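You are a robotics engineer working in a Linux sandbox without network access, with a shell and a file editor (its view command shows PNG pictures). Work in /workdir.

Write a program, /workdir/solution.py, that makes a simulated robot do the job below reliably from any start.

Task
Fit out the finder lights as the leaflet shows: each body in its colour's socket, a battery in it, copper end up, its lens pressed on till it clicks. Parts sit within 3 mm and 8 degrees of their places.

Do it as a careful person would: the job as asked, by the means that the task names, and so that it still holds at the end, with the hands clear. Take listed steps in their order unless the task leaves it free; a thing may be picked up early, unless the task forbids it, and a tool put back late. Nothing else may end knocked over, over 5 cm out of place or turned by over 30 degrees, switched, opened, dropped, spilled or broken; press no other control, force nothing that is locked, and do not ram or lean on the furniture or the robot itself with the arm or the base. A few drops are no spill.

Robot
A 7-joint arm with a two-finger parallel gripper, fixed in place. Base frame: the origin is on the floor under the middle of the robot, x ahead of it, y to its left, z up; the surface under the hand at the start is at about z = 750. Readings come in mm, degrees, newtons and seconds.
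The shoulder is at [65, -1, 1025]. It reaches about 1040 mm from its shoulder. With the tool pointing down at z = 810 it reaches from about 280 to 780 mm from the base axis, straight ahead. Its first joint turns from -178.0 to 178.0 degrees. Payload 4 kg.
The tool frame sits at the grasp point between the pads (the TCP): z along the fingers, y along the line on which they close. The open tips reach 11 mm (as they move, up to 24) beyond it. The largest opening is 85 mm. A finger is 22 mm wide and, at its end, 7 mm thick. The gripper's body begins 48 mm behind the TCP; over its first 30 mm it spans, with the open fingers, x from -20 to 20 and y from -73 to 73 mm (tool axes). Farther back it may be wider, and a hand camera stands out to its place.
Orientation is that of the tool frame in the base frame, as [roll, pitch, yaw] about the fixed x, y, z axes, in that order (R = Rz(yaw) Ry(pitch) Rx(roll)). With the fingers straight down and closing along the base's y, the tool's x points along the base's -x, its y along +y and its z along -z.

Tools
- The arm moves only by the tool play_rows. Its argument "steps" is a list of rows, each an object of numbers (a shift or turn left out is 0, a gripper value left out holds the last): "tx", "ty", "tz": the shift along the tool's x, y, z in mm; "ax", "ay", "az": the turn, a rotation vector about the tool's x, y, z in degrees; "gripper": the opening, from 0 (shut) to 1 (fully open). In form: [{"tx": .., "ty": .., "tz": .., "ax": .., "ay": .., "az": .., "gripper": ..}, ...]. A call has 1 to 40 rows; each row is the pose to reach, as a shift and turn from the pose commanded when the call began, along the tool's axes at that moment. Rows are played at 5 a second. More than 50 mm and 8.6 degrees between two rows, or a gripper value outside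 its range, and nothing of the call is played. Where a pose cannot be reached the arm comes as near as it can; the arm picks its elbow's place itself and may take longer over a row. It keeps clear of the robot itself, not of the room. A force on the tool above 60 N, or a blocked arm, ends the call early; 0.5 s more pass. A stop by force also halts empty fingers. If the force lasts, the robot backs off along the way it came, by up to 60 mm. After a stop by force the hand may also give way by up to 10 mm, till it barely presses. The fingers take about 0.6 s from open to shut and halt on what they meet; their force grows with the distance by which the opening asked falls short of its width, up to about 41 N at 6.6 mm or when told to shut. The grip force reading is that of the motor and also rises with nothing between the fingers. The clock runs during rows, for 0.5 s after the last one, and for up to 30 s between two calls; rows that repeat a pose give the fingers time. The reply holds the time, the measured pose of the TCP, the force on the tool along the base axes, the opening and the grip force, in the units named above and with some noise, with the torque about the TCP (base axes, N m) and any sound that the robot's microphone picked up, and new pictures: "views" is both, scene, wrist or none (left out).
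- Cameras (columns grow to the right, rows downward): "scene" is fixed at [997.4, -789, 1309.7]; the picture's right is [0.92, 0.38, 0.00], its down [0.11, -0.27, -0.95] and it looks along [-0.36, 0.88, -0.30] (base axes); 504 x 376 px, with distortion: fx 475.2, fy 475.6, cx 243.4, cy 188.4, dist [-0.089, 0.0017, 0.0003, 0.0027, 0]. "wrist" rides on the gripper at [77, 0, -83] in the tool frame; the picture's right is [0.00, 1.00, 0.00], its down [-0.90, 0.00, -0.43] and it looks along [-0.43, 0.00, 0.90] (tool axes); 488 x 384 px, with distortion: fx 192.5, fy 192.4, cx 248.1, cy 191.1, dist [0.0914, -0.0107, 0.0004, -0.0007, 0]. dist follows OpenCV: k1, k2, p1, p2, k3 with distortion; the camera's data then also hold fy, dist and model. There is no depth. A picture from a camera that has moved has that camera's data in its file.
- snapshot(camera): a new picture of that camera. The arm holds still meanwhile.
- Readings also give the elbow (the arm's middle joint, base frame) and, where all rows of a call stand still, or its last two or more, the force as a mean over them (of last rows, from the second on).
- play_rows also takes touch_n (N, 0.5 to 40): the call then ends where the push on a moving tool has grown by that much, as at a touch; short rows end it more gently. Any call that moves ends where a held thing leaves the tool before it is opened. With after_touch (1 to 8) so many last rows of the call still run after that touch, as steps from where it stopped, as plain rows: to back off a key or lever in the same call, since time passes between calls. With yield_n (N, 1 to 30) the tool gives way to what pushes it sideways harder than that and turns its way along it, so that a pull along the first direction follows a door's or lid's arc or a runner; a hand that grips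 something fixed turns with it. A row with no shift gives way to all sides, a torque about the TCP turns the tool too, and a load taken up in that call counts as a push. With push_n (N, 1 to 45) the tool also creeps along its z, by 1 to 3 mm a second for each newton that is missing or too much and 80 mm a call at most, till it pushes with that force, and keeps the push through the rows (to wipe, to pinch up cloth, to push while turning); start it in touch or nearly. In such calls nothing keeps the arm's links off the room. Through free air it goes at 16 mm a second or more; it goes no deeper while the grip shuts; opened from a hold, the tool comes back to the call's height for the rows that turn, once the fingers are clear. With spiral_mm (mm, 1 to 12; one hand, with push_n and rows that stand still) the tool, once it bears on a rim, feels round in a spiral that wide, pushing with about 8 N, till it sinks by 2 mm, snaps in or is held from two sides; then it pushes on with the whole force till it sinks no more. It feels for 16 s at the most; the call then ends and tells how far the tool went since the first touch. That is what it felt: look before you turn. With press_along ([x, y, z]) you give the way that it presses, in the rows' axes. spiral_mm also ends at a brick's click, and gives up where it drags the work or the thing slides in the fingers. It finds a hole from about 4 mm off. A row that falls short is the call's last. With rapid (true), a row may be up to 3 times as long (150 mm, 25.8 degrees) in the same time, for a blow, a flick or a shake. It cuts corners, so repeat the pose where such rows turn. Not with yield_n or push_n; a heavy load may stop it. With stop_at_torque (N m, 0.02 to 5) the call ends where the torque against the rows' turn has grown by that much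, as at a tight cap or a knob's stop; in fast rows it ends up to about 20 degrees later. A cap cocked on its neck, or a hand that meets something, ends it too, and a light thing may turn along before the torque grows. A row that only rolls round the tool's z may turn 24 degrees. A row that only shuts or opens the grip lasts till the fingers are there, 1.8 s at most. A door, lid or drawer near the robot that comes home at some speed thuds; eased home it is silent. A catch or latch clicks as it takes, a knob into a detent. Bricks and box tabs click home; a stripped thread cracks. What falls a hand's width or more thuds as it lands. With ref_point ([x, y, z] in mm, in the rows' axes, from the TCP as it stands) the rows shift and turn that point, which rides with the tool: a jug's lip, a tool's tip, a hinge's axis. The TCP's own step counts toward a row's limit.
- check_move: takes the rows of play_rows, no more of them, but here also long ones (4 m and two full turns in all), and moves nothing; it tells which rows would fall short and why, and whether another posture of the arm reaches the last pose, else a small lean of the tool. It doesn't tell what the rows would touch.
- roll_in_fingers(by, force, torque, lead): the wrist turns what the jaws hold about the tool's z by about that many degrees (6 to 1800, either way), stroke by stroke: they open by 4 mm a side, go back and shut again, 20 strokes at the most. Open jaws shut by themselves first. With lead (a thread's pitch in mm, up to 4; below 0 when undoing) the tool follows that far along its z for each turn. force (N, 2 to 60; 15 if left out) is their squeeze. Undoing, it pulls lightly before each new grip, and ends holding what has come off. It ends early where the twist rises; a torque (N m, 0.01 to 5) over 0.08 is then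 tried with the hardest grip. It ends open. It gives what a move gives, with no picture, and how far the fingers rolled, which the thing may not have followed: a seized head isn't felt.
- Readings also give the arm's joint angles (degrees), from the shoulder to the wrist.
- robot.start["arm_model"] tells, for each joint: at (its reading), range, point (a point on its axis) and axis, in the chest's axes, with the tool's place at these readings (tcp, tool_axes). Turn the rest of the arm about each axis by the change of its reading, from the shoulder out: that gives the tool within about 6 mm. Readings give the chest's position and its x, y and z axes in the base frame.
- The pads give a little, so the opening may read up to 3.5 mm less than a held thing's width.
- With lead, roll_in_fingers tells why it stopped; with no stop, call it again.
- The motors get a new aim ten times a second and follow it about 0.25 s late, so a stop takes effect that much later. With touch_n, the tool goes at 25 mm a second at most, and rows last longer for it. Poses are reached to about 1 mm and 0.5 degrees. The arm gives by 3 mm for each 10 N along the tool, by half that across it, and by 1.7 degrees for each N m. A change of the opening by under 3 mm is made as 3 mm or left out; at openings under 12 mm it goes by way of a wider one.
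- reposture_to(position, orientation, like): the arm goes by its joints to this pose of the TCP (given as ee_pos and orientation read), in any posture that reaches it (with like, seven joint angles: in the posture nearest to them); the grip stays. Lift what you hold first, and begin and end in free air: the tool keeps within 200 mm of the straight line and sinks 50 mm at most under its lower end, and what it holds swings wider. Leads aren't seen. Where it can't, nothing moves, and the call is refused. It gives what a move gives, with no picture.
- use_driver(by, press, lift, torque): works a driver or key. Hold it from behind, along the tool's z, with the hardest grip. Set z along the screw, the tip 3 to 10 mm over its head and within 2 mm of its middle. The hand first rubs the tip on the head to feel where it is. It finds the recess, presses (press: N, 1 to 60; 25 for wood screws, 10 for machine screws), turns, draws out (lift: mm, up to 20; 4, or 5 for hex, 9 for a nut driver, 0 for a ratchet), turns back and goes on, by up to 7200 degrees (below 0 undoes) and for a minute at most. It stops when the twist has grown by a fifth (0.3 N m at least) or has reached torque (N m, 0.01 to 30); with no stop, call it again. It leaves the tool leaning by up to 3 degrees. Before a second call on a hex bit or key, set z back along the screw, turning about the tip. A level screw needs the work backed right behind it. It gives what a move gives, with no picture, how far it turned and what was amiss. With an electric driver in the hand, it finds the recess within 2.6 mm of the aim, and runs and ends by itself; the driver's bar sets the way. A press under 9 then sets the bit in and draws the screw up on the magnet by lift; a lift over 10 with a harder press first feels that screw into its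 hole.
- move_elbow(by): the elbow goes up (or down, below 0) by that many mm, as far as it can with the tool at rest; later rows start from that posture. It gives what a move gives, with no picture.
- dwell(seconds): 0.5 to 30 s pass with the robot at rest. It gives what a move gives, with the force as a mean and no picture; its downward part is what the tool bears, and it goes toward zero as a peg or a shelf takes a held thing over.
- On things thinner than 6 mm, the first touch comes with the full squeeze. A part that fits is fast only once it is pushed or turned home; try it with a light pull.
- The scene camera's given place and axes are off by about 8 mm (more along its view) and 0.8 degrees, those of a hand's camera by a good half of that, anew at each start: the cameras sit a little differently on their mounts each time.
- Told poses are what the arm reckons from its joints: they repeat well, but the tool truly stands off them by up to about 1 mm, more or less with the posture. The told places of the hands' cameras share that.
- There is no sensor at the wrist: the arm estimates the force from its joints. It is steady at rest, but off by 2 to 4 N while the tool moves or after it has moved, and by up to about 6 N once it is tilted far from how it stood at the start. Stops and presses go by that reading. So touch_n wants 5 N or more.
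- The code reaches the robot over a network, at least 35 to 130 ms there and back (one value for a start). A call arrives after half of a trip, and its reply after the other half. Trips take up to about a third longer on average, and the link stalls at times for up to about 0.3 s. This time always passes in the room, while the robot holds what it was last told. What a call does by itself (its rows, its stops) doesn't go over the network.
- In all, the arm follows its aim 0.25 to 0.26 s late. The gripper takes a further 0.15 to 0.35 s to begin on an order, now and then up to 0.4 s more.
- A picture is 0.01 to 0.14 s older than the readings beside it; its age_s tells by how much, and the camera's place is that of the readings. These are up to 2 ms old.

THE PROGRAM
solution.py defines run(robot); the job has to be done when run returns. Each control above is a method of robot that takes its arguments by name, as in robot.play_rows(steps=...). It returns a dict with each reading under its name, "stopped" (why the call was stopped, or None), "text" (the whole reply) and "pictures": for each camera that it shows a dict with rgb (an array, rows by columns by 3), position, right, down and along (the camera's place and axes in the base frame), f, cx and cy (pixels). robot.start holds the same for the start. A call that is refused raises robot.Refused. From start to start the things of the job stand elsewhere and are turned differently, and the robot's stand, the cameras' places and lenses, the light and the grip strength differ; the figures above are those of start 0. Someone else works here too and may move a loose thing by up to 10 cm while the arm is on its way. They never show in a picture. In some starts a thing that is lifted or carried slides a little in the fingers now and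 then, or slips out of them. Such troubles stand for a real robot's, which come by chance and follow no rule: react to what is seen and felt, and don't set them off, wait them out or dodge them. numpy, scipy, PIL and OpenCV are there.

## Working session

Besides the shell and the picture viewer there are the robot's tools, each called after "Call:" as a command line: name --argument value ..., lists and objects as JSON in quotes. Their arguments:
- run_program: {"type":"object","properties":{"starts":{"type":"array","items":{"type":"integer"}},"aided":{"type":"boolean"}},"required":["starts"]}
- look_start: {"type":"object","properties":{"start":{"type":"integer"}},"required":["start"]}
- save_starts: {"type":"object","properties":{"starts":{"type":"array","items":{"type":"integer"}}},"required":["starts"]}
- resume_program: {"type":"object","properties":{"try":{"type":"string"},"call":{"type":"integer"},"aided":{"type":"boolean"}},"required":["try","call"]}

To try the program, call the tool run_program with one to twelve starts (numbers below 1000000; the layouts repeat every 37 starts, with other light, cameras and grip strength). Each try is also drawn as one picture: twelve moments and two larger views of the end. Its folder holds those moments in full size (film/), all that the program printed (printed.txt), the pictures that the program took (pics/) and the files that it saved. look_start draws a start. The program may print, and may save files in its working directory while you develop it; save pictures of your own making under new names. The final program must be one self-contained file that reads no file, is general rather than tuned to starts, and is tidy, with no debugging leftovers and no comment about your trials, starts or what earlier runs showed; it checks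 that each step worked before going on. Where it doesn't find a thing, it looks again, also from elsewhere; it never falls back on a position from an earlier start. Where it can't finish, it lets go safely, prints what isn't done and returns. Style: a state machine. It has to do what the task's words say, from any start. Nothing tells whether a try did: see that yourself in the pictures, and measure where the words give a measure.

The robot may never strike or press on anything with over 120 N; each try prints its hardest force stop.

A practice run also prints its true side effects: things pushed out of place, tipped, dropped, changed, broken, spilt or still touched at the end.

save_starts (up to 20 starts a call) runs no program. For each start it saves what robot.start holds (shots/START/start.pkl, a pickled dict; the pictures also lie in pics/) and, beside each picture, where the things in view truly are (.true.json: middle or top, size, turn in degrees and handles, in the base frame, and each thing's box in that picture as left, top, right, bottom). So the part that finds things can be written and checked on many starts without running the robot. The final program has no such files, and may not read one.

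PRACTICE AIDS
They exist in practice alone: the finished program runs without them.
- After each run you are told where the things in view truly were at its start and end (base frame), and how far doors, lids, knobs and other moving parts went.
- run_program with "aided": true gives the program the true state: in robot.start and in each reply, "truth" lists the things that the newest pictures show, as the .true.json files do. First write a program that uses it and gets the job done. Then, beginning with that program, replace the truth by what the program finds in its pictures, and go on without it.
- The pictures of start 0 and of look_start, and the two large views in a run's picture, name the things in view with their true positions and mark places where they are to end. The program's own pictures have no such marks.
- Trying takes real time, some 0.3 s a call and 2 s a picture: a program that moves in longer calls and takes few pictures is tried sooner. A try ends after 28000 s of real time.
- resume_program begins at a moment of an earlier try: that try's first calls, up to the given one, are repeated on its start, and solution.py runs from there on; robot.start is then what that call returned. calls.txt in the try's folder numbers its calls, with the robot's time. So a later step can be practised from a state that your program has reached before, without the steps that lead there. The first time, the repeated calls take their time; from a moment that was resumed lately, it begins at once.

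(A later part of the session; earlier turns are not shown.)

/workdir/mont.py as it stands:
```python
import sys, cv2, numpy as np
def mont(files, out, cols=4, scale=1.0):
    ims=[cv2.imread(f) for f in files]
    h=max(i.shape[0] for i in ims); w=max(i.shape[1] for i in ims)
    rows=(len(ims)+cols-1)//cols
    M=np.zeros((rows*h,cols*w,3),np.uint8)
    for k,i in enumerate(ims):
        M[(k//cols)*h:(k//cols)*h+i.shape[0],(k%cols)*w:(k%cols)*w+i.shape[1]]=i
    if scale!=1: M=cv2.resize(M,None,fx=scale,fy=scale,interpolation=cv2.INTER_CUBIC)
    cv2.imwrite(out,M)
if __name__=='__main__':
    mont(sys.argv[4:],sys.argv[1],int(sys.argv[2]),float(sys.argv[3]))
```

```bash
cd /workdir; cat > tab.py <<'E'
import json, pickle, numpy as np, sys
names={}
for s in range(37):
    th={}
    for c in ('scene','wrist'):
        for t in json.load(open(f'shots/{s}/pics/000_{c}.true.json'))['things']:
            th[(t['name'],tuple(t.get('centre',t.get('top',[]))))]=t
    th=list(th.values())
    for t in th: names.setdefault(t['name'],t)
    d=pickle.load(open(f'shots/{s}/start.pkl','rb'))
    g=lambda n:[t for t in th if t['name']==n]
    bl=g('blue lens')[0]; rb=g('red light body')[0]
    yaw=bl['yaw']-90
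    a=np.radians(yaw)
    c=np.array(bl['centre'][:2])-208*np.array([np.cos(a),np.sin(a)])
    R=np.array([[np.cos(a),-np.sin(a)],[np.sin(a),np.cos(a)]])
    far=max(np.hypot(t['centre'][0]-60,t['centre'][1]) for t in th if 'light' in t['name'] or 'lens' in t['name'])
    near=min(np.hypot(t['centre'][0]-60,t['centre'][1]) for t in th if 'light' in t['name'] or 'lens' in t['name'] or 'batt' in t['name'])
    print(s,c.round(),yaw,(R.T@(np.array(rb['centre'][:2])-c)).round(),rb['yaw']-yaw,'r',round(near),round(far),d['ee_pos'],round(d['orientation'][2]),d['pictures']['wrist']['cx'],d['pictures']['scene']['f'])
for n,t in names.items():
    if 'light' in n or 'lens' in n or 'batt' in n: continue
    print(t)
E
python3 tab.py
```

```text
0 [318. 460.] -45.0 [-208.    2.] 35.0 r 447 687 [135.1, 461.0, 1041.5] -180 248.1 475.2
1 [650. 150.] -90.0 [-209.    2.] 35.0 r 529 761 [400.5, 227.1, 1088.0] -180 248.1 475.2
2 [650. 150.] -90.0 [-209.    2.] 35.0 r 529 761 [285.8, 360.5, 1020.2] -180 248.1 402.5
3 [318. 530.] -45.0 [-209.    3.] 35.0 r 496 757 [69.5, 370.0, 1076.1] 180 248.1 475.2
4 [247. 460.] -45.0 [-208.    2.] 35.0 r 396 677 [34.9, 458.3, 1043.8] -180 248.1 398.6
5 [500. 250.] -90.0 [-209.    2.] 35.0 r 378 702 [484.3, 246.1, 1071.7] 180 248.1 475.2
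6 [247. 530.] -45.0 [-209.    3.] 35.0 r 445 747 [110.2, 469.8, 1014.6] -180 248.1 383.0
7 [318. 460.] -45.0 [-209.    1.] 35.0 r 447 687 [216.3, 405.7, 1048.5] -180 248.1 381.2
8 [212. 495.] -45.0 [-210.    2.] 35.0 r 395 709 [169.5, 415.4, 1039.2] 180 248.1 475.2
9 [500. 250.] -90.0 [-209.    2.] 35.0 r 378 702 [459.2, 8.0, 1025.7] -180 248.1 376.7
10 [283. 566.] -45.0 [-209.    1.] 35.0 r 496 786 [96.1, 363.8, 1094.7] 180 248.1 398.0
11 [283. 495.] -45.0 [-210.    2.] 35.0 r 446 716 [99.5, 363.7, 1105.7] 180 248.1 432.8
12 [283. 424.] -45.0 [-210.    2.] 35.0 r 398 646 [371.9, 270.2, 1079.5] -180 248.1 475.2
13 [318. 530.] -45.0 [-210.    2.] 35.0 r 496 757 [420.5, 186.8, 1039.7] -180 248.1 475.2
14 [248. 460.] -45.0 [-209.    1.] 35.0 r 396 677 [404.9, 203.3, 1092.2] 180 248.1 461.4
15 [283. 495.] -45.0 [-210.    2.] 35.0 r 446 716 [112.9, 445.6, 1033.0] -180 248.1 475.2
16 [283. 495.] -45.0 [-210.    2.] 35.0 r 446 716 [163.2, 429.9, 1081.5] -180 248.1 379.6
17 [389. 530.] -45.0 [-210.    2.] 35.0 r 547 772 [451.5, 88.0, 1108.7] -180 248.1 449.1
18 [650. 150.] -90.0 [-209.    2.] 35.0 r 529 760 [468.7, 46.0, 1107.7] -180 248.1 475.2
19 [389. 530.] -45.0 [-210.    2.] 35.0 r 547 772 [343.8, 265.3, 1016.5] 180 248.1 395.2
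20 [247. 530.] -45.0 [-209.    3.] 35.0 r 445 747 [456.0, 295.4, 1028.4] 180 248.1 471.7
21 [500. 250.] -90.0 [-209.    2.] 35.0 r 378 702 [460.0, 9.2, 1042.9] 180 248.1 475.2
22 [247. 530.] -45.0 [-209.    3.] 35.0 r 445 747 [303.3, 345.7, 1090.6] -180 248.1 395.1
23 [247. 530.] -45.0 [-209.    3.] 35.0 r 445 747 [-115.9, 445.1, 1020.2] 180 248.1 371.0
24 [247. 460.] -45.0 [-208.    2.] 35.0 r 396 677 [246.3, 388.5, 1041.0] 180 248.1 466.8
25 [650. 150.] -90.0 [-209.    2.] 35.0 r 529 760 [470.0, 336.3, 1009.4] 180 248.1 396.6
26 [283. 424.] -45.0 [-210.    2.] 35.0 r 398 646 [-52.0, 372.3, 1073.5] -180 248.1 376.1
27 [353. 495.] -45.0 [-209.    3.] 35.0 r 496 728 [130.2, 440.9, 1035.1] -180 248.1 475.2
28 [550. 300.] -90.0 [-209.    2.] 35.0 r 432 773 [427.4, 301.9, 1030.9] 180 248.1 475.2
29 [318. 530.] -45.0 [-210.    2.] 35.0 r 496 757 [479.6, 254.9, 1035.2] 180 248.1 404.1
30 [650. 150.] -90.0 [-209.    2.] 35.0 r 529 761 [414.2, 199.5, 1065.6] 180 248.1 475.2
31 [318. 530.] -45.0 [-210.    2.] 35.0 r 496 757 [217.4, 405.7, 1020.9] 180 248.1 475.2
32 [283. 495.] -45.0 [-210.    2.] 35.0 r 446 716 [-27.8, 375.4, 1089.8] 180 248.1 412.5
33 [283. 495.] -45.0 [-210.    2.] 35.0 r 446 716 [366.8, 277.1, 1030.7] -180 248.1 475.2
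34 [247. 530.] -45.0 [-209.    3.] 35.0 r 445 747 [-14.9, 375.7, 1055.7] -180 248.1 475.2
35 [283. 566.] -45.0 [-209.    1.] 35.0 r 496 786 [101.7, 362.3, 1100.5] 180 248.1 475.2
36 [650. 150.] -90.0 [-209.    2.] 35.0 r 529 761 [539.9, 60.3, 1009.4] -180 248.1 475.2
{'name': 'kit tray', 'centre': [318.0, 460.0, 760.0], 'size': [560.0, 210.0, 21.0], 'yaw': -45.0, 'tilt': 0, 'foot_top_z': [750.0, 771.0], 'box': [173, 92, 390, 309]}
{'name': 'charging dock', 'centre': [552.0, 250.0, 769.0], 'size': [250.0, 72.0, 30.0], 'yaw': -90.0, 'tilt': 0, 'foot_top_z': [754.0, 784.0], 'box': [187, 160, 316, 196]}
{'name': 'ballpoint pen', 'centre': [704.0, 52.0, 755.0], 'size': [13.0, 11.0, 130.0], 'yaw': -73.0, 'tilt': 90, 'foot_top_z': [748.0, 762.0], 'box': [256, 225, 272, 266]}
{'name': 'pen button', 'centre': [497.0, 474.0, 755.0], 'moves': 'slides', 'axis': [0.47, 0.88, 0.0], 'now': -0.0, 'shut_open': [0.0, 5.0], 'box': [334, 166, 340, 172]}
```

```bash
cd /workdir; python3 - <<'E'
import cv2, numpy as np, pickle
im=cv2.imread('shots/11/pics/000_scene.png')[110:360,330:504]
im2=cv2.imread('shots/6/pics/000_scene.png')[120:300,330:504]
a=cv2.resize(im,None,fx=4,fy=4,interpolation=cv2.INTER_CUBIC); b=cv2.resize(im2,None,fx=5.5,fy=1000/180,interpolation=cv2.INTER_CUBIC)
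cv2.imwrite('v/a.png',np.clip(np.hstack([a,b[:1000]])*1.6,0,255).astype(np.uint8))
d=pickle.load(open('shots/5/start.pkl','rb'))
p=d['pictures']['scene']
for uv in [(413,303),(330,225)]:
    K=np.array([[p['f'],0,p['cx']],[0,p['fy'],p['cy']],[0,0,1]])
    x=cv2.undistortPoints(np.array([[uv]],float),K,p['dist']).ravel()
    r=x[0]*p['right']+x[1]*p['down']+p['along']
    print(p['position']+r*(750-p['position'][2])/r[2])
E
```

```text
[ 889.12236659 -396.24719112  750.        ]
[887.89051165  37.33641186 750.        ]
```

View /workdir/v/a.png

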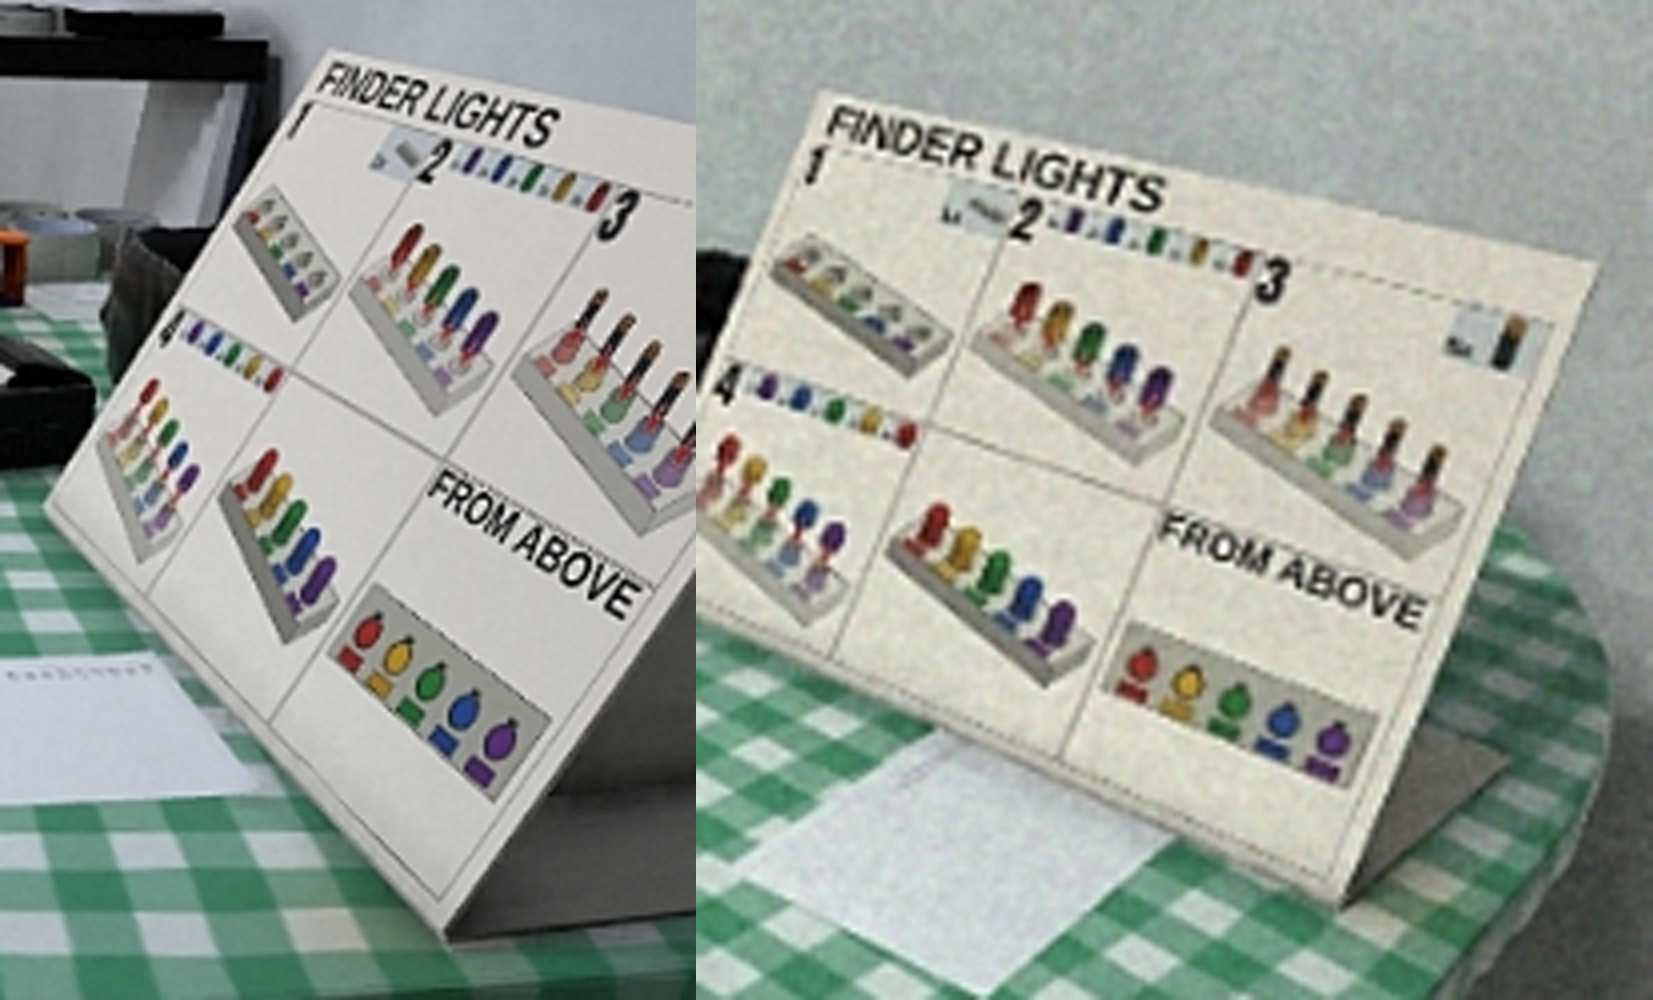

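```bash
cd /workdir; cat > devlib.py <<'E'
import numpy as np, cv2, json, pickle
from scipy.spatial.transform import Rotation as Rot
def rot_of(r): return Rot.from_euler('xyz', r['orientation'], degrees=True).as_matrix()
def down(yaw, lean=0.0):
    """tool pointing down; camera side (tool x) toward direction yaw+180"""
    return (Rot.from_euler('z', yaw, degrees=True)*Rot.from_euler('y',-lean,degrees=True)*Rot.from_euler('xyz',[180,0,180],degrees=True)).as_matrix()
class Arm:
    def __init__(s, robot):
        s.r=robot; s.last=robot.start
        s.p=np.array(s.last['ee_pos'],float); s.R=rot_of(s.last); s.g=1.0
    def rows(s, poses, g=None):
        out=[]
        for p,R in poses:
            d=s.R.T@(p-s.p); a=Rot.from_matrix(s.R.T@R).as_rotvec(degrees=True)
            row=dict(tx=d[0],ty=d[1],tz=d[2],ax=a[0],ay=a[1],az=a[2])
            if g is not None: row['gripper']=g
            out.append({k:float(v) for k,v in row.items()})
        return out
    def go(s, p, R=None, g=None, step=40, hold=0, **kw):
        p=np.array(p,float); R=s.R if R is None else R
        rv=Rot.from_matrix(s.R.T@R).as_rotvec()
        n=int(max(1,np.ceil(np.linalg.norm(p-s.p)/step),np.ceil(np.degrees(np.linalg.norm(rv))/8)))
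        poses=[(s.p+(p-s.p)*k/n, s.R@Rot.from_rotvec(rv*k/n).as_matrix()) for k in range(1,n+1)]+[(p,R)]*hold
        s.last=s.r.play_rows(steps=s.rows(poses,g),**kw)
        s.p,s.R=p,R
        if s.last['stopped']:
            s.p=np.array(s.last['ee_pos'],float); s.R=rot_of(s.last)
        L=s.last
        print('go',np.round(p,1),'g',g,'->',L['ee_pos'],L['orientation'],'F',L['wrist_force'],'gap',L['finger_gap'],L['finger_force'],'t',L['clock'],L['stopped'],flush=True)
        return s.last
E
cat devlib.py > solution.py; cat >> solution.py <<'E'

def run(robot):
    a=Arm(robot); n=[0]
    def snap():
        r=robot.snapshot(camera='wrist')
        pickle.dump(r,open(f'snap{n[0]:02d}.pkl','wb')); n[0]+=1
    r=a.go([500,250,950],down(0),hold=1); print(r['text']); snap()
    a.go([562,250,850],down(0),hold=1); snap()
    a.go([562,250,810],down(0),hold=1); snap()
    a.go([590,250,830],down(0,-25),hold=1); snap()
    a.go([590,250,900],down(0),hold=1)
    a.go([520,459,900],down(0),hold=1); snap()
    a.go([502,459,830],down(0),hold=1); snap()
    a.go([502,459,830],down(-55),hold=1); snap()
    a.go([502,459,830],down(35),hold=1); snap()
    a.go([502,459,830],down(125),hold=1); snap()
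    a.go([502,459,880],down(0),hold=1)
    a.go([440,250,880],down(0),hold=1); snap()
    a.go([440,250,825],down(0),hold=1); snap()
    a.go([440,250,880],down(0),hold=1)
    a.go([500,42,880],down(0),hold=1); snap()
    a.go([500,42,810],down(0),hold=1); snap()
    a.go([500,42,850],down(0),hold=1)
    a.go([700,-150,950],down(0,55),hold=1); snap()
    a.go([500,0,1000],down(0,0),hold=1)
E
```

```text
(no output)
```

Call:
run_program --starts '[5]' --aided true

```text
start 5: the program ran to its end; ended at 36 s after 33 calls; force stops 0; side effects: none; picture: runs/004_start5/film.png
truly, at the start (base frame, mm): red light body middle [502.0, 459.0, 774.0], turned -55.0 degrees; battery middle [438.0, 338.0, 778.0], turned 0.0 degrees; yellow light body middle [440.0, 426.0, 774.0], turned -140.0 degrees; battery middle [438.0, 294.0, 778.0], turned 0.0 degrees; green light body middle [563.0, 490.0, 774.0], turned -10.0 degrees; battery middle [438.0, 250.0, 778.0], turned 0.0 degrees; blue light body middle [440.0, 487.0, 774.0], turned -110.0 degrees; battery middle [438.0, 206.0, 778.0], turned 0.0 degrees; purple light body middle [563.0, 425.0, 774.0], turned -165.0 degrees; battery middle [438.0, 162.0, 778.0], turned 0.0 degrees; red lens middle [438.0, 72.0, 767.0], turned 0.0 degrees; yellow lens middle [562.0, 12.0, 767.0], turned 0.0 degrees; green lens middle [438.0, 12.0, 767.0], turned 0.0 degrees; blue lens middle [500.0, 42.0, 767.0], turned 0.0 degrees; purple lens middle [562.0, 72.0, 767.0], turned 0.0 degrees; charging dock middle [552.0, 250.0, 769.0], turned -90.0 degrees
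truly, at the end (base frame, mm): red light body middle [502.0, 459.0, 774.0], turned -55.0 degrees; battery middle [438.0, 338.0, 778.0], turned 0.0 degrees; yellow light body middle [440.0, 426.0, 774.0], turned -140.0 degrees; battery middle [438.0, 294.0, 778.0], turned 0.0 degrees; green light body middle [563.0, 490.0, 774.0], turned -10.0 degrees; battery middle [438.0, 250.0, 778.0], turned 0.0 degrees; blue light body middle [440.0, 487.0, 774.0], turned -110.0 degrees; battery middle [438.0, 206.0, 778.0], turned 0.0 degrees; purple light body middle [563.0, 425.0, 774.0], turned -165.0 degrees; battery middle [438.0, 162.0, 778.0], turned 0.0 degrees; red lens middle [438.0, 72.0, 767.0], turned 0.0 degrees; yellow lens middle [562.0, 12.0, 767.0], turned 0.0 degrees; green lens middle [438.0, 12.0, 767.0], turned 0.0 degrees; blue lens middle [500.0, 42.0, 767.0], turned 0.0 degrees; purple lens middle [562.0, 72.0, 767.0], turned 0.0 degrees; kit tray middle [500.0, 250.0, 760.0], turned -90.0 degrees
 949.8]
orientation: [-179.9, -0.1, 179.9]
wrist_force: [0.2, 2.7, 1.2]
torque: [-0.28, -0.15, -0.08]
finger_gap: 85.2
finger_force: 0.0
joint angles: [16.2, 33.3, -22.2, 81.6, 13.0, 67.8, 139.9]
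elbow: [281.8, 58.0, 1378.0]
joints allow a turn about the tool's z of: [360.0, -70.0]
chest position: [0.0, 0.0, 1024.8]
chest axes: [[1.0, 0.0, 0.0], [0.0, 1.0, 0.0], [0.0, 0.0, 1.0]]
go [562. 250. 850.] g None -> [562.1, 249.2, 850.0] [-179.9, -0.1, 179.9] F [-1.6, -0.3, 1.1] gap 85.2 0.1 t 3.0 None
go [562. 250. 810.] g None -> [562.0, 250.1, 809.9] [-179.9, -0.1, 179.9] F [0.1, 0.6, 1.5] gap 85.2 0.1 t 4.1 None
go [590. 250. 830.] g None -> [589.4, 250.4, 830.0] [179.9, -25.1, 179.9] F [-1.1, -2.5, 0.6] gap 85.2 0.1 t 5.8 None
go [590. 250. 900.] g None -> [589.4, 250.4, 900.2] [-179.9, 0.1, -179.9] F [-0.6, 1.1, 0.2] gap 85.2 0.1 t 7.5 None
go [520. 459. 900.] g None -> [519.4, 458.9, 900.0] [-179.8, 0.0, -179.9] F [-0.9, 0.0, 1.8] gap 85.2 0.0 t 9.6 None
go [502. 459. 830.] g None -> [502.3, 458.7, 830.0] [-179.8, 0.1, -179.9] F [-1.2, 0.5, 0.9] gap 85.2 0.0 t 10.8 None
go [502. 459. 830.] g None -> [502.4, 459.1, 829.5] [-179.8, 0.0, 125.0] F [-0.2, 1.9, 1.6] gap 85.2 0.2 t 13.1 None
go [502. 459. 830.] g None -> [502.1, 459.4, 830.3] [-180.0, 0.0, -144.9] F [0.7, 1.2, -0.3] gap 85.2 0.0 t 16.4 None
go [502. 459. 830.] g None -> [502.1, 458.9, 829.6] [179.8, 0.0, -105.3] F [-0.4, 0.0, 1.1] gap 85.2 0.0 t 18.9 None
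go [502. 459. 880.] g None -> [502.1, 458.4, 880.1] [-179.9, 0.2, 129.8] F [-1.1, 0.9, -0.5] gap 85.2 0.0 t 23.0 None
go [440. 250. 880.] g None -> [301.3, 372.5, 879.9] [-180.0, 0.2, 129.8] F [0.8, -1.6, 0.0] gap 85.2 0.1 t 24.9 None
go [440. 250. 825.] g None -> [301.6, 372.5, 824.7] [-179.9, 0.2, 129.8] F [-0.3, 1.1, 0.4] gap 85.2 0.1 t 26.2 None
go [440. 250. 880.] g None -> [301.9, 372.4, 880.7] [-179.9, 0.1, 129.8] F [0.6, 0.1, 2.0] gap 85.2 0.1 t 27.4 None
go [500.  42. 880.] g None -> [180.4, 192.5, 879.8] [-180.0, 0.2, 129.8] F [0.4, 0.4, 2.9] gap 85.2 0.1 t 29.4 None
go [500.  42. 810.] g None -> [180.2, 193.4, 810.0] [-179.8, 0.2, 129.8] F [-0.5, 0.9, 1.9] gap 85.2 0.0 t 30.6 None
go [500.  42. 850.] g None -> [180.5, 193.2, 849.3] [-179.9, 0.2, 129.8] F [1.2, -1.3, -0.3] gap 85.2 0.1 t 31.7 None
go [ 700. -150.  950.] g None -> [173.3, 88.7, 888.5] [-179.7, 21.0, 130.0] F [-0.3, 3.0, 0.8] gap 85.2 0.1 t 33.7 None
go [ 500.    0. 1000.] g None -> [200.6, 290.3, 1041.9] [-180.0, -33.9, 130.1] F [-1.5, 0.7, 1.2] gap 85.2 0.1 t 36.1 None
```

```bash
cd /workdir; ls runs/004_start5 runs/004_start5/pics | head -60; head -20 runs/004_start5/printed.txt; python3 mont.py v/a.png 2 2 runs/004_start5/pics/00{1,2,3,4}_wrist.png;  python3 mont.py v/b.png 2 2 runs/004_start5/pics/00{5,6,7,8}_wrist.png
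```

```text
runs/004_start5:
calls.txt
film
film.png
pics
printed.txt
snap00.pkl
snap01.pkl
snap02.pkl
snap03.pkl
snap04.pkl
snap05.pkl
snap06.pkl
snap07.pkl
snap08.pkl
snap09.pkl
snap10.pkl
snap11.pkl
snap12.pkl
snap13.pkl
solution.py

runs/004_start5/pics:
000_scene.json
000_scene.png
000_wrist.json
000_wrist.png
002_wrist.json
002_wrist.png
004_wrist.json
004_wrist.png
006_wrist.json
006_wrist.png
009_wrist.json
009_wrist.png
012_wrist.json
012_wrist.png
015_wrist.json
015_wrist.png
017_wrist.json
017_wrist.png
020_wrist.json
020_wrist.png
022_wrist.json
022_wrist.png
026_wrist.json
026_wrist.png
028_wrist.json
028_wrist.png
032_wrist.json
032_wrist.png
034_wrist.json
034_wrist.png
037_wrist.json
037_wrist.png
go [500. 250. 950.] g None -> [500.0, 250.1, 949.8] [-179.9, -0.1, 179.9] F [0.2, 2.7, 1.2] gap 85.2 0.0 t 1.6 None
clock: 1.6
ee_pos: [500.0, 250.1, 949.8]
orientation: [-179.9, -0.1, 179.9]
wrist_force: [0.2, 2.7, 1.2]
torque: [-0.28, -0.15, -0.08]
finger_gap: 85.2
finger_force: 0.0
joint angles: [16.2, 33.3, -22.2, 81.6, 13.0, 67.8, 139.9]
elbow: [281.8, 58.0, 1378.0]
joints allow a turn about the tool's z of: [360.0, -70.0]
chest position: [0.0, 0.0, 1024.8]
chest axes: [[1.0, 0.0, 0.0], [0.0, 1.0, 0.0], [0.0, 0.0, 1.0]]
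go [562. 250. 850.] g None -> [562.1, 249.2, 850.0] [-179.9, -0.1, 179.9] F [-1.6, -0.3, 1.1] gap 85.2 0.1 t 3.0 None
go [562. 250. 810.] g None -> [562.0, 250.1, 809.9] [-179.9, -0.1, 179.9] F [0.1, 0.6, 1.5] gap 85.2 0.1 t 4.1 None
go [590. 250. 830.] g None -> [589.4, 250.4, 830.0] [179.9, -25.1, 179.9] F [-1.1, -2.5, 0.6] gap 85.2 0.1 t 5.8 None
go [590. 250. 900.] g None -> [589.4, 250.4, 900.2] [-179.9, 0.1, -179.9] F [-0.6, 1.1, 0.2] gap 85.2 0.1 t 7.5 None
go [520. 459. 900.] g None -> [519.4, 458.9, 900.0] [-179.8, 0.0, -179.9] F [-0.9, 0.0, 1.8] gap 85.2 0.0 t 9.6 None
go [502. 459. 830.] g None -> [502.3, 458.7, 830.0] [-179.8, 0.1, -179.9] F [-1.2, 0.5, 0.9] gap 85.2 0.0 t 10.8 None
go [502. 459. 830.] g None -> [502.4, 459.1, 829.5] [-179.8, 0.0, 125.0] F [-0.2, 1.9, 1.6] gap 85.2 0.2 t 13.1 None[ WARN:0@0.009] global loadsave.cpp:275 findDecoder imread_('runs/004_start5/pics/001_wrist.png'): can't open/read file: check file path/integrity
[ WARN:0@0.017] global loadsave.cpp:275 findDecoder imread_('runs/004_start5/pics/003_wrist.png'): can't open/read file: check file path/integrity
Traceback (most recent call last):
  File "/workdir/mont.py", line 12, in <module>
    mont(sys.argv[4:],sys.argv[1],int(sys.argv[2]),float(sys.argv[3]))
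    ~~~~^^^^^^^^^^^^^^^^^^^^^^^^^^^^^^^^^^^^^^^^^^^^^^^^^^^^^^^^^^^^^^
  File "/workdir/mont.py", line 4, in mont
    h=max(i.shape[0] for i in ims); w=max(i.shape[1] for i in ims)
  File "/workdir/mont.py", line 4, in <genexpr>
    h=max(i.shape[0] for i in ims); w=max(i.shape[1] for i in ims)
          ^^^^^^^
AttributeError: 'NoneType' object has no attribute 'shape'
[ WARN:0@0.011] global loadsave.cpp:275 findDecoder imread_('runs/004_start5/pics/005_wrist.png'): can't open/read file: check file path/integrity
[ WARN:0@0.020] global loadsave.cpp:275 findDecoder imread_('runs/004_start5/pics/007_wrist.png'): can't open/read file: check file path/integrity
[ WARN:0@0.020] global loadsave.cpp:275 findDecoder imread_('runs/004_start5/pics/008_wrist.png'): can't open/read file: check file path/integrity
Traceback (most recent call last):
  File "/workdir/mont.py", line 12, in <module>
    mont(sys.argv[4:],sys.argv[1],int(sys.argv[2]),float(sys.argv[3]))
    ~~~~^^^^^^^^^^^^^^^^^^^^^^^^^^^^^^^^^^^^^^^^^^^^^^^^^^^^^^^^^^^^^^
  File "/workdir/mont.py", line 4, in mont
    h=max(i.shape[0] for i in ims); w=max(i.shape[1] for i in ims)
  File "/workdir/mont.py", line 4, in <genexpr>
    h=max(i.shape[0] for i in ims); w=max(i.shape[1] for i in ims)
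          ^^^^^^^
AttributeError: 'NoneType' object has no attribute 'shape'
```

```bash
cd /workdir; cd runs/004_start5/pics; python3 /workdir/mont.py /workdir/v/a.png 2 2 002_wrist.png 004_wrist.png 006_wrist.png 009_wrist.png;  python3 /workdir/mont.py /workdir/v/b.png 2 2 012_wrist.png 015_wrist.png 017_wrist.png 020_wrist.png; head -5 ../calls.txt
```

```text
1 1.6 s play_rows
2 1.6 s snapshot
3 3.0 s play_rows
4 3.1 s snapshot
5 4.1 s play_rows
```

View /workdir/v/a.png

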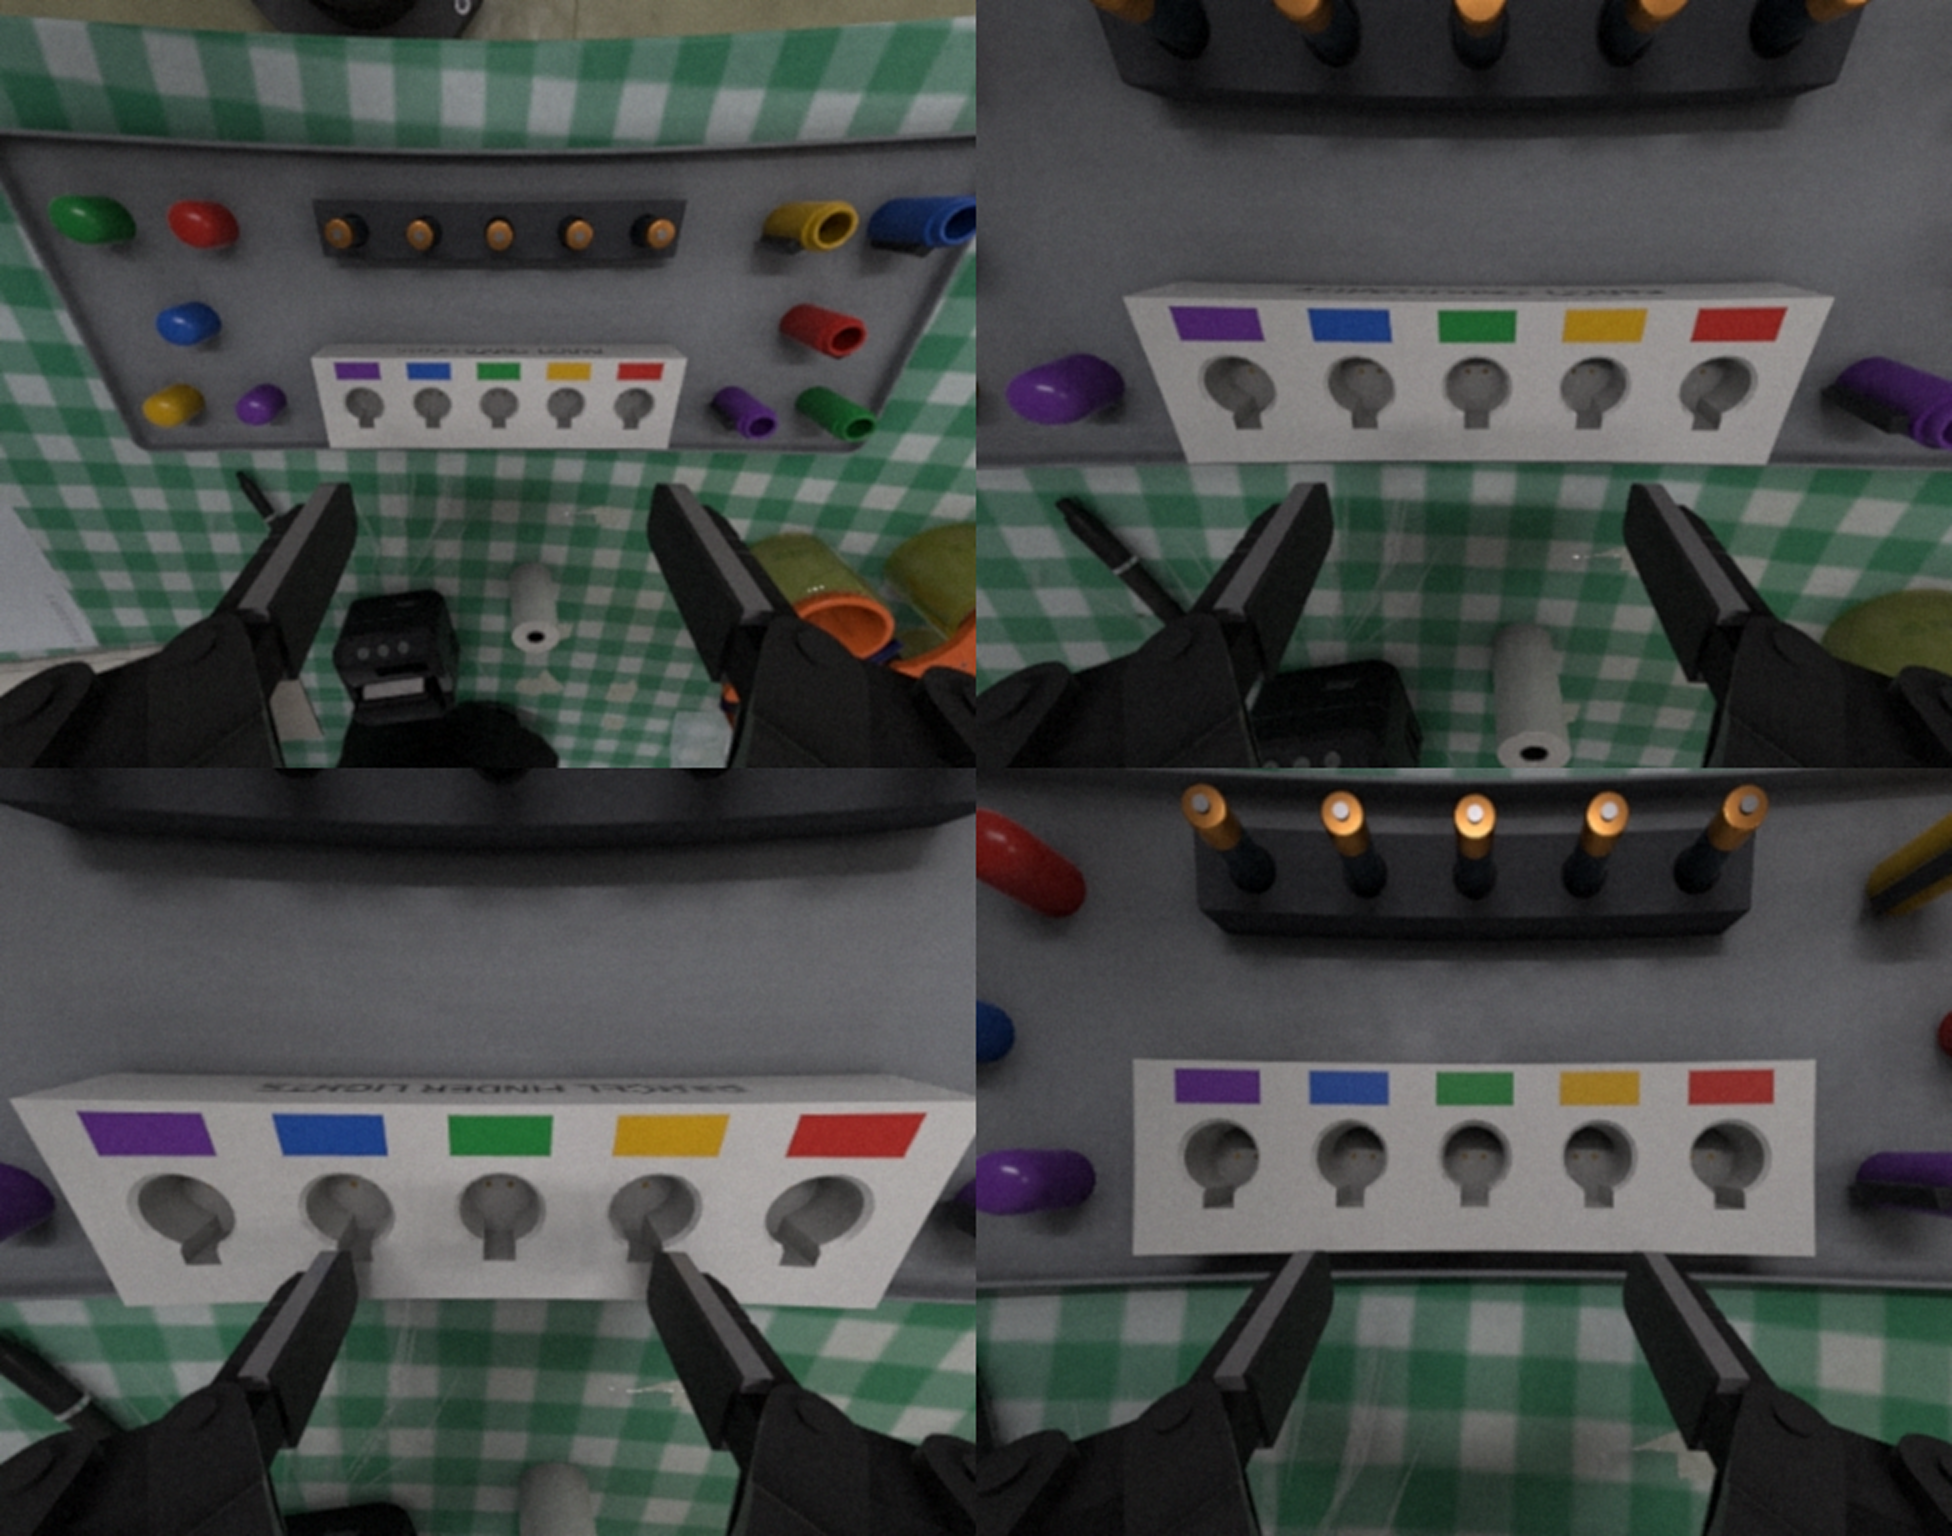

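View /workdir/v/b.png

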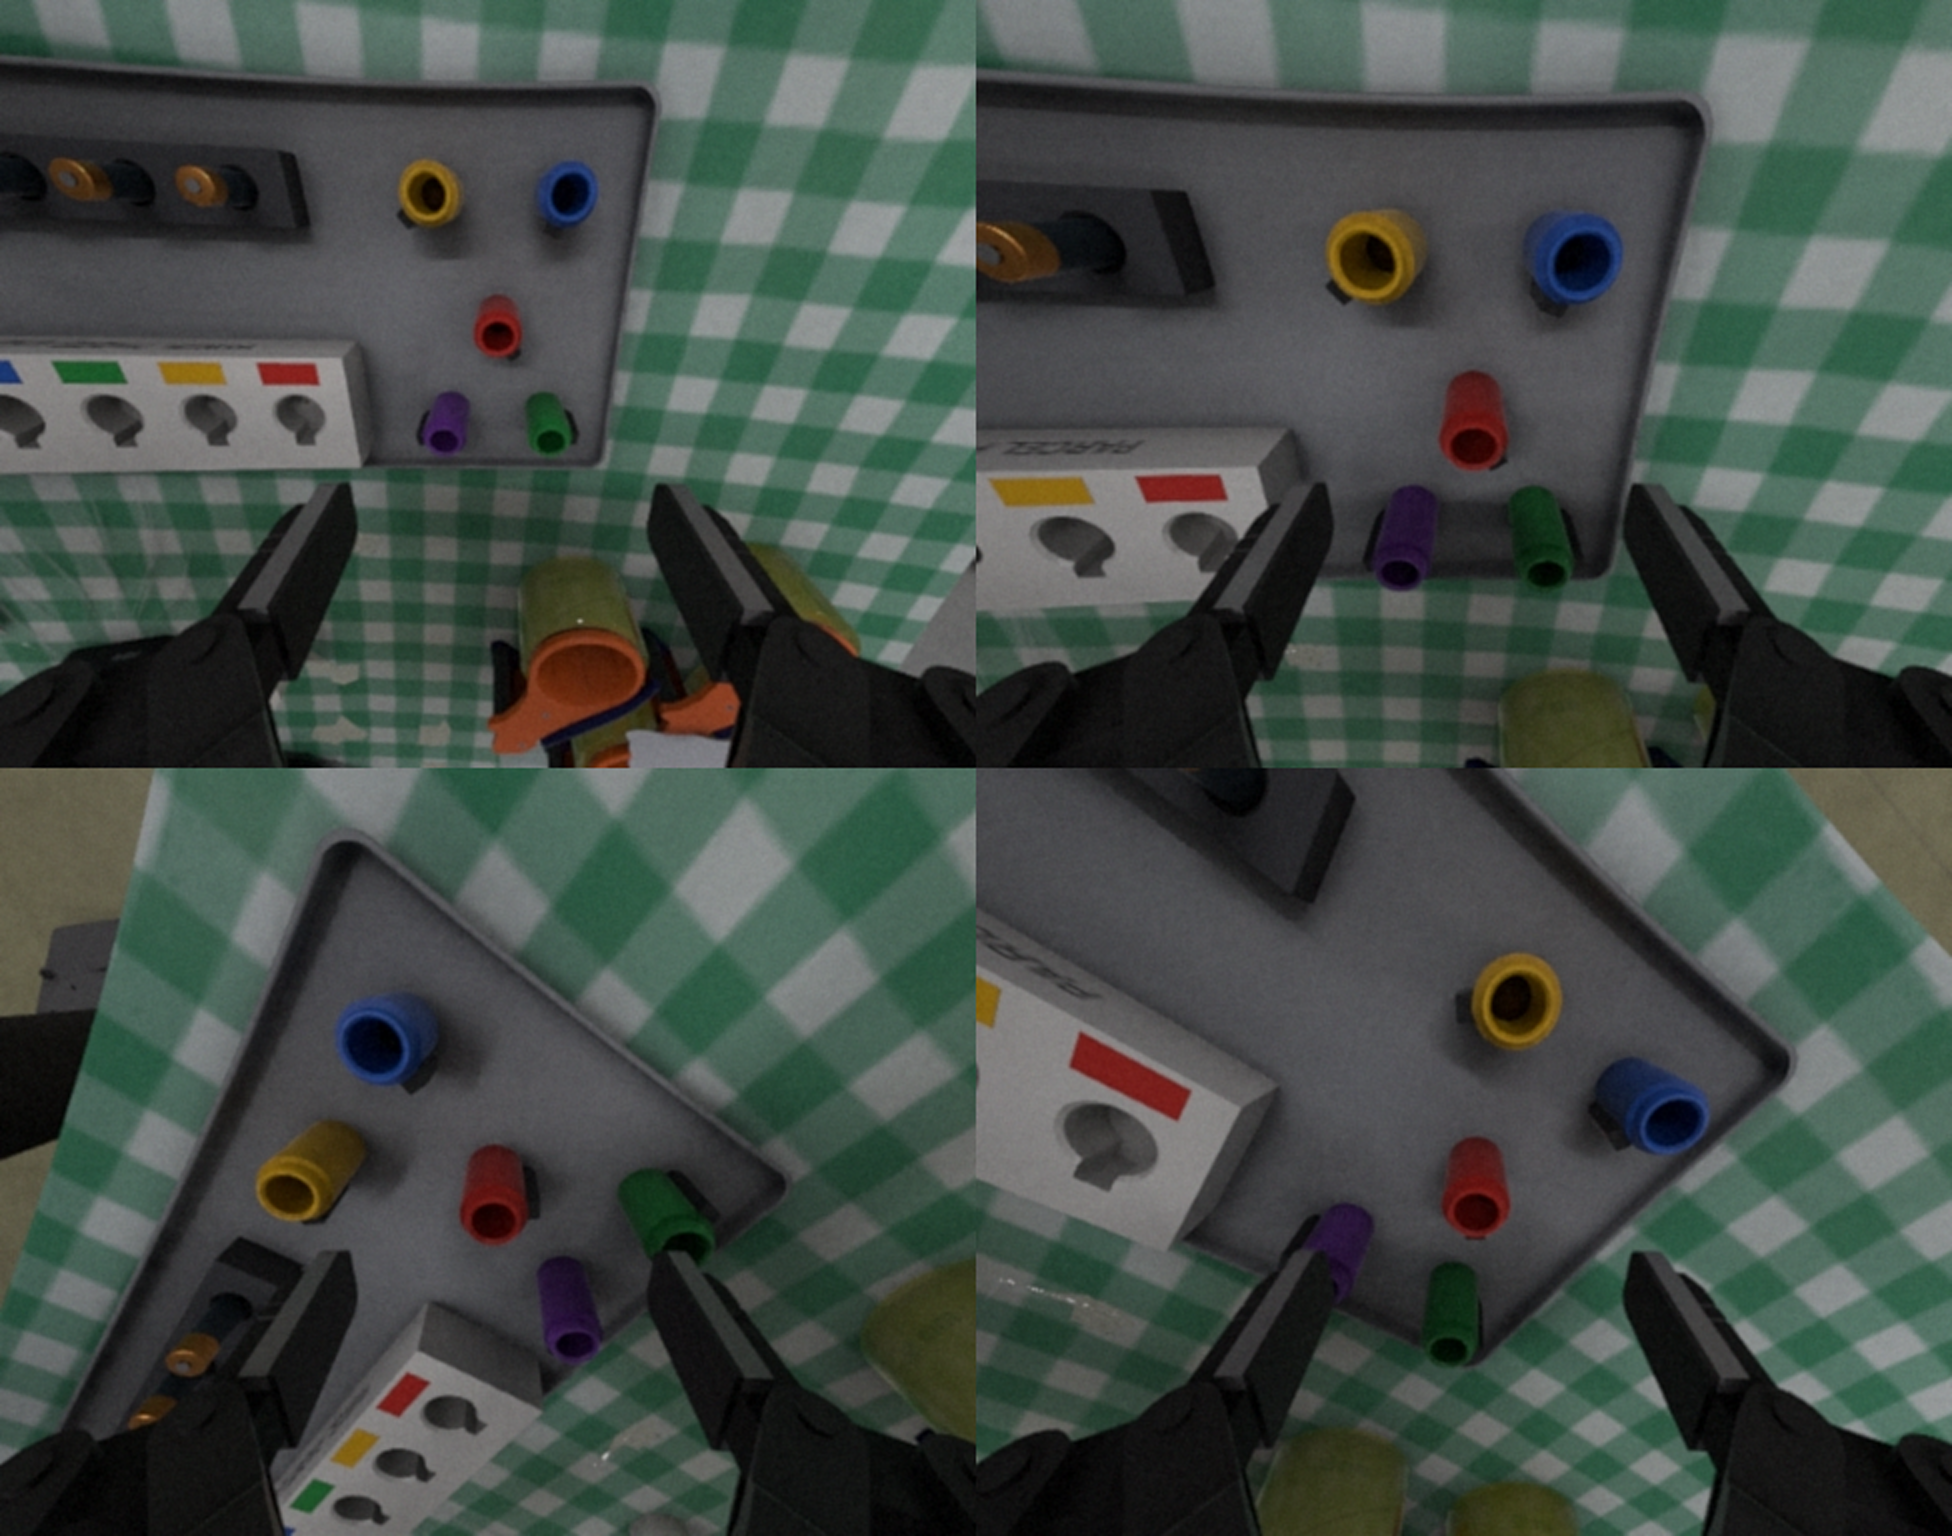

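```bash
cd /workdir; cat > devlib.py <<'E'
import numpy as np, cv2, json, pickle
from scipy.spatial.transform import Rotation as Rot
def rot_of(r): return Rot.from_euler('xyz', r['orientation'], degrees=True).as_matrix()
def down(yaw, lean=0.0):
    """tool pointing down, camera side (tool x) toward direction yaw; lean>0 points the tips toward the camera side"""
    return (Rot.from_euler('z', yaw, degrees=True)*Rot.from_euler('y',-lean,degrees=True)*Rot.from_euler('x',180,degrees=True)).as_matrix()
class Arm:
    def __init__(s, robot):
        s.r=robot; s.last=robot.start; s.n=0
        s.p=np.array(s.last['ee_pos'],float); s.R=rot_of(s.last); s.g=1.0
    def rows(s, poses, g=None):
        out=[]
        for p,R in poses:
            d=s.R.T@(p-s.p); a=Rot.from_matrix(s.R.T@R).as_rotvec(degrees=True)
            row=dict(tx=d[0],ty=d[1],tz=d[2],ax=a[0],ay=a[1],az=a[2])
            if g is not None: row['gripper']=g/85
            out.append({k:float(v) for k,v in row.items()})
        return out
    def go(s, p, R=None, g=None, step=40, hold=0, **kw):
        p=np.array(p,float); R=s.R if R is None else R
        rv=Rot.from_matrix(s.R.T@R).as_rotvec()
        n=int(max(1,np.ceil(np.linalg.norm(p-s.p)/step),np.ceil(np.degrees(np.linalg.norm(rv))/8)))
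        poses=[(s.p+(p-s.p)*k/n, s.R@Rot.from_rotvec(rv*k/n).as_matrix()) for k in range(1,n+1)]+[(p,R)]*hold
        s.last=L=s.r.play_rows(steps=s.rows(poses,g),**kw)
        s.p,s.R=p,R
        err=np.array(L['ee_pos'])-p
        er=Rot.from_matrix(rot_of(L)@R.T).as_rotvec(degrees=True)
        if L['stopped'] or np.linalg.norm(err)>12 or np.linalg.norm(er)>3:
            s.p=np.array(L['ee_pos'],float); s.R=rot_of(L)
        extra=[l for l in L['text'].split('\n') if l.split(':')[0] not in ('clock','ee_pos','orientation','wrist_force','torque','finger_gap','finger_force','joint angles','elbow','chest position','chest axes',"joints allow a turn about the tool's z of")]
        print('go',np.round(p,1),g,'err',err.round(1),er.round(1),'F',L['wrist_force'],'gap',L['finger_gap'],L['finger_force'],'t',L['clock'],L['stopped'] or '',extra or '',flush=True)
        return L
    def grip(s,g): return s.go(s.p,g=g)
    def snap(s,cam='wrist'):
        r=s.r.snapshot(camera=cam)
        pickle.dump(r,open(f'snap{s.n:02d}.pkl','wb')); print('snap',s.n,r['ee_pos'],r['joint angles']); s.n+=1
        return r
E
cat devlib.py > solution.py; cat >> solution.py <<'E'

def run(robot):
    a=Arm(robot)
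    a.go([560,250,950],down(90))
    a.go([560,250,900],down(0),hold=1); a.snap()
    a.go([562,250,830],down(0),hold=1); a.snap()
    a.go([540,250,830],down(0,25),hold=1); a.snap()
    a.go([562,250,850],down(60),hold=1); a.snap()
    a.go([562,250,850],down(120),hold=1); a.snap()
    a.go([562,250,850],down(0),hold=1); a.snap()
    a.go([562,250,850],down(-60),hold=1); a.snap()
    a.go([562,250,850],down(-120),hold=1); a.snap()
    a.go([562,250,850],down(0),hold=1)
    for d in ([.3,0,0],[.6,0,0],[.9,0,0],[.6,0,0],[.3,0,0],[0,0,0],[0,.3,0],[0,.6,0],[0,.9,0],[0,0,0],[0,0,-10],[0,0,-20],[0,0,-21]):
        a.go(np.array([562,250,850])+d)
    a.go([562,250,850],g=40);a.snap()
    a.grip(25);a.snap(); a.grip(14);a.snap(); a.grip(0);a.snap(); a.grip(50)
    a.go([500,458,850],down(35),hold=1); a.snap()
    a.go([500,458,830],down(35),hold=1); a.snap()
    a.go([500,458,830],down(-55),hold=1); a.snap()
    a.go([500,458,801],down(-55),hold=1); a.snap()
    a.go([500,458,830],down(-55),hold=1)
    a.go([500,458,830],down(35),hold=1)
    a.go([500,458,802],down(35),hold=1); a.snap()
    a.grip(0); a.snap()
    a.go([500,458,860]); a.snap()
    a.go([562,338,860],down(0),hold=1); a.snap()
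    a.go([562,338,840],down(0),hold=1); a.snap()
    a.go([562,338,800],step=5,touch_n=8); a.snap()
    a.grip(36); a.snap()
    a.go([562,338,850]); a.snap()
    a.go([438,338,850],hold=1); a.snap()
    a.go([438,338,807],hold=1); a.snap()
    a.grip(0); a.snap()
    a.go([438,338,870]); a.snap()
    a.go([562,338,865],hold=1); a.snap()
    a.go([562,338,810],step=5,touch_n=8); a.snap()
    a.grip(25); a.snap()
    a.go([562,338,860],g=45); a.snap()
    a.go([438,72,860],hold=1); a.snap()
    a.go([438,72,810],hold=1); a.snap()
    a.go([438,72,781],hold=1); a.snap()
    a.grip(0); a.snap()
    a.go([438,72,870]); a.snap()
    a.go([562,338,860],hold=1); a.snap()
    a.go([562,338,810],step=3,touch_n=8); a.snap()
    a.go(a.p,hold=10,push_n=30); a.snap()
    a.p=np.array(a.last['ee_pos'])
    a.grip(36); a.snap()
    a.go([562,338,870]); a.snap()
E
```

```text
(no output)
```

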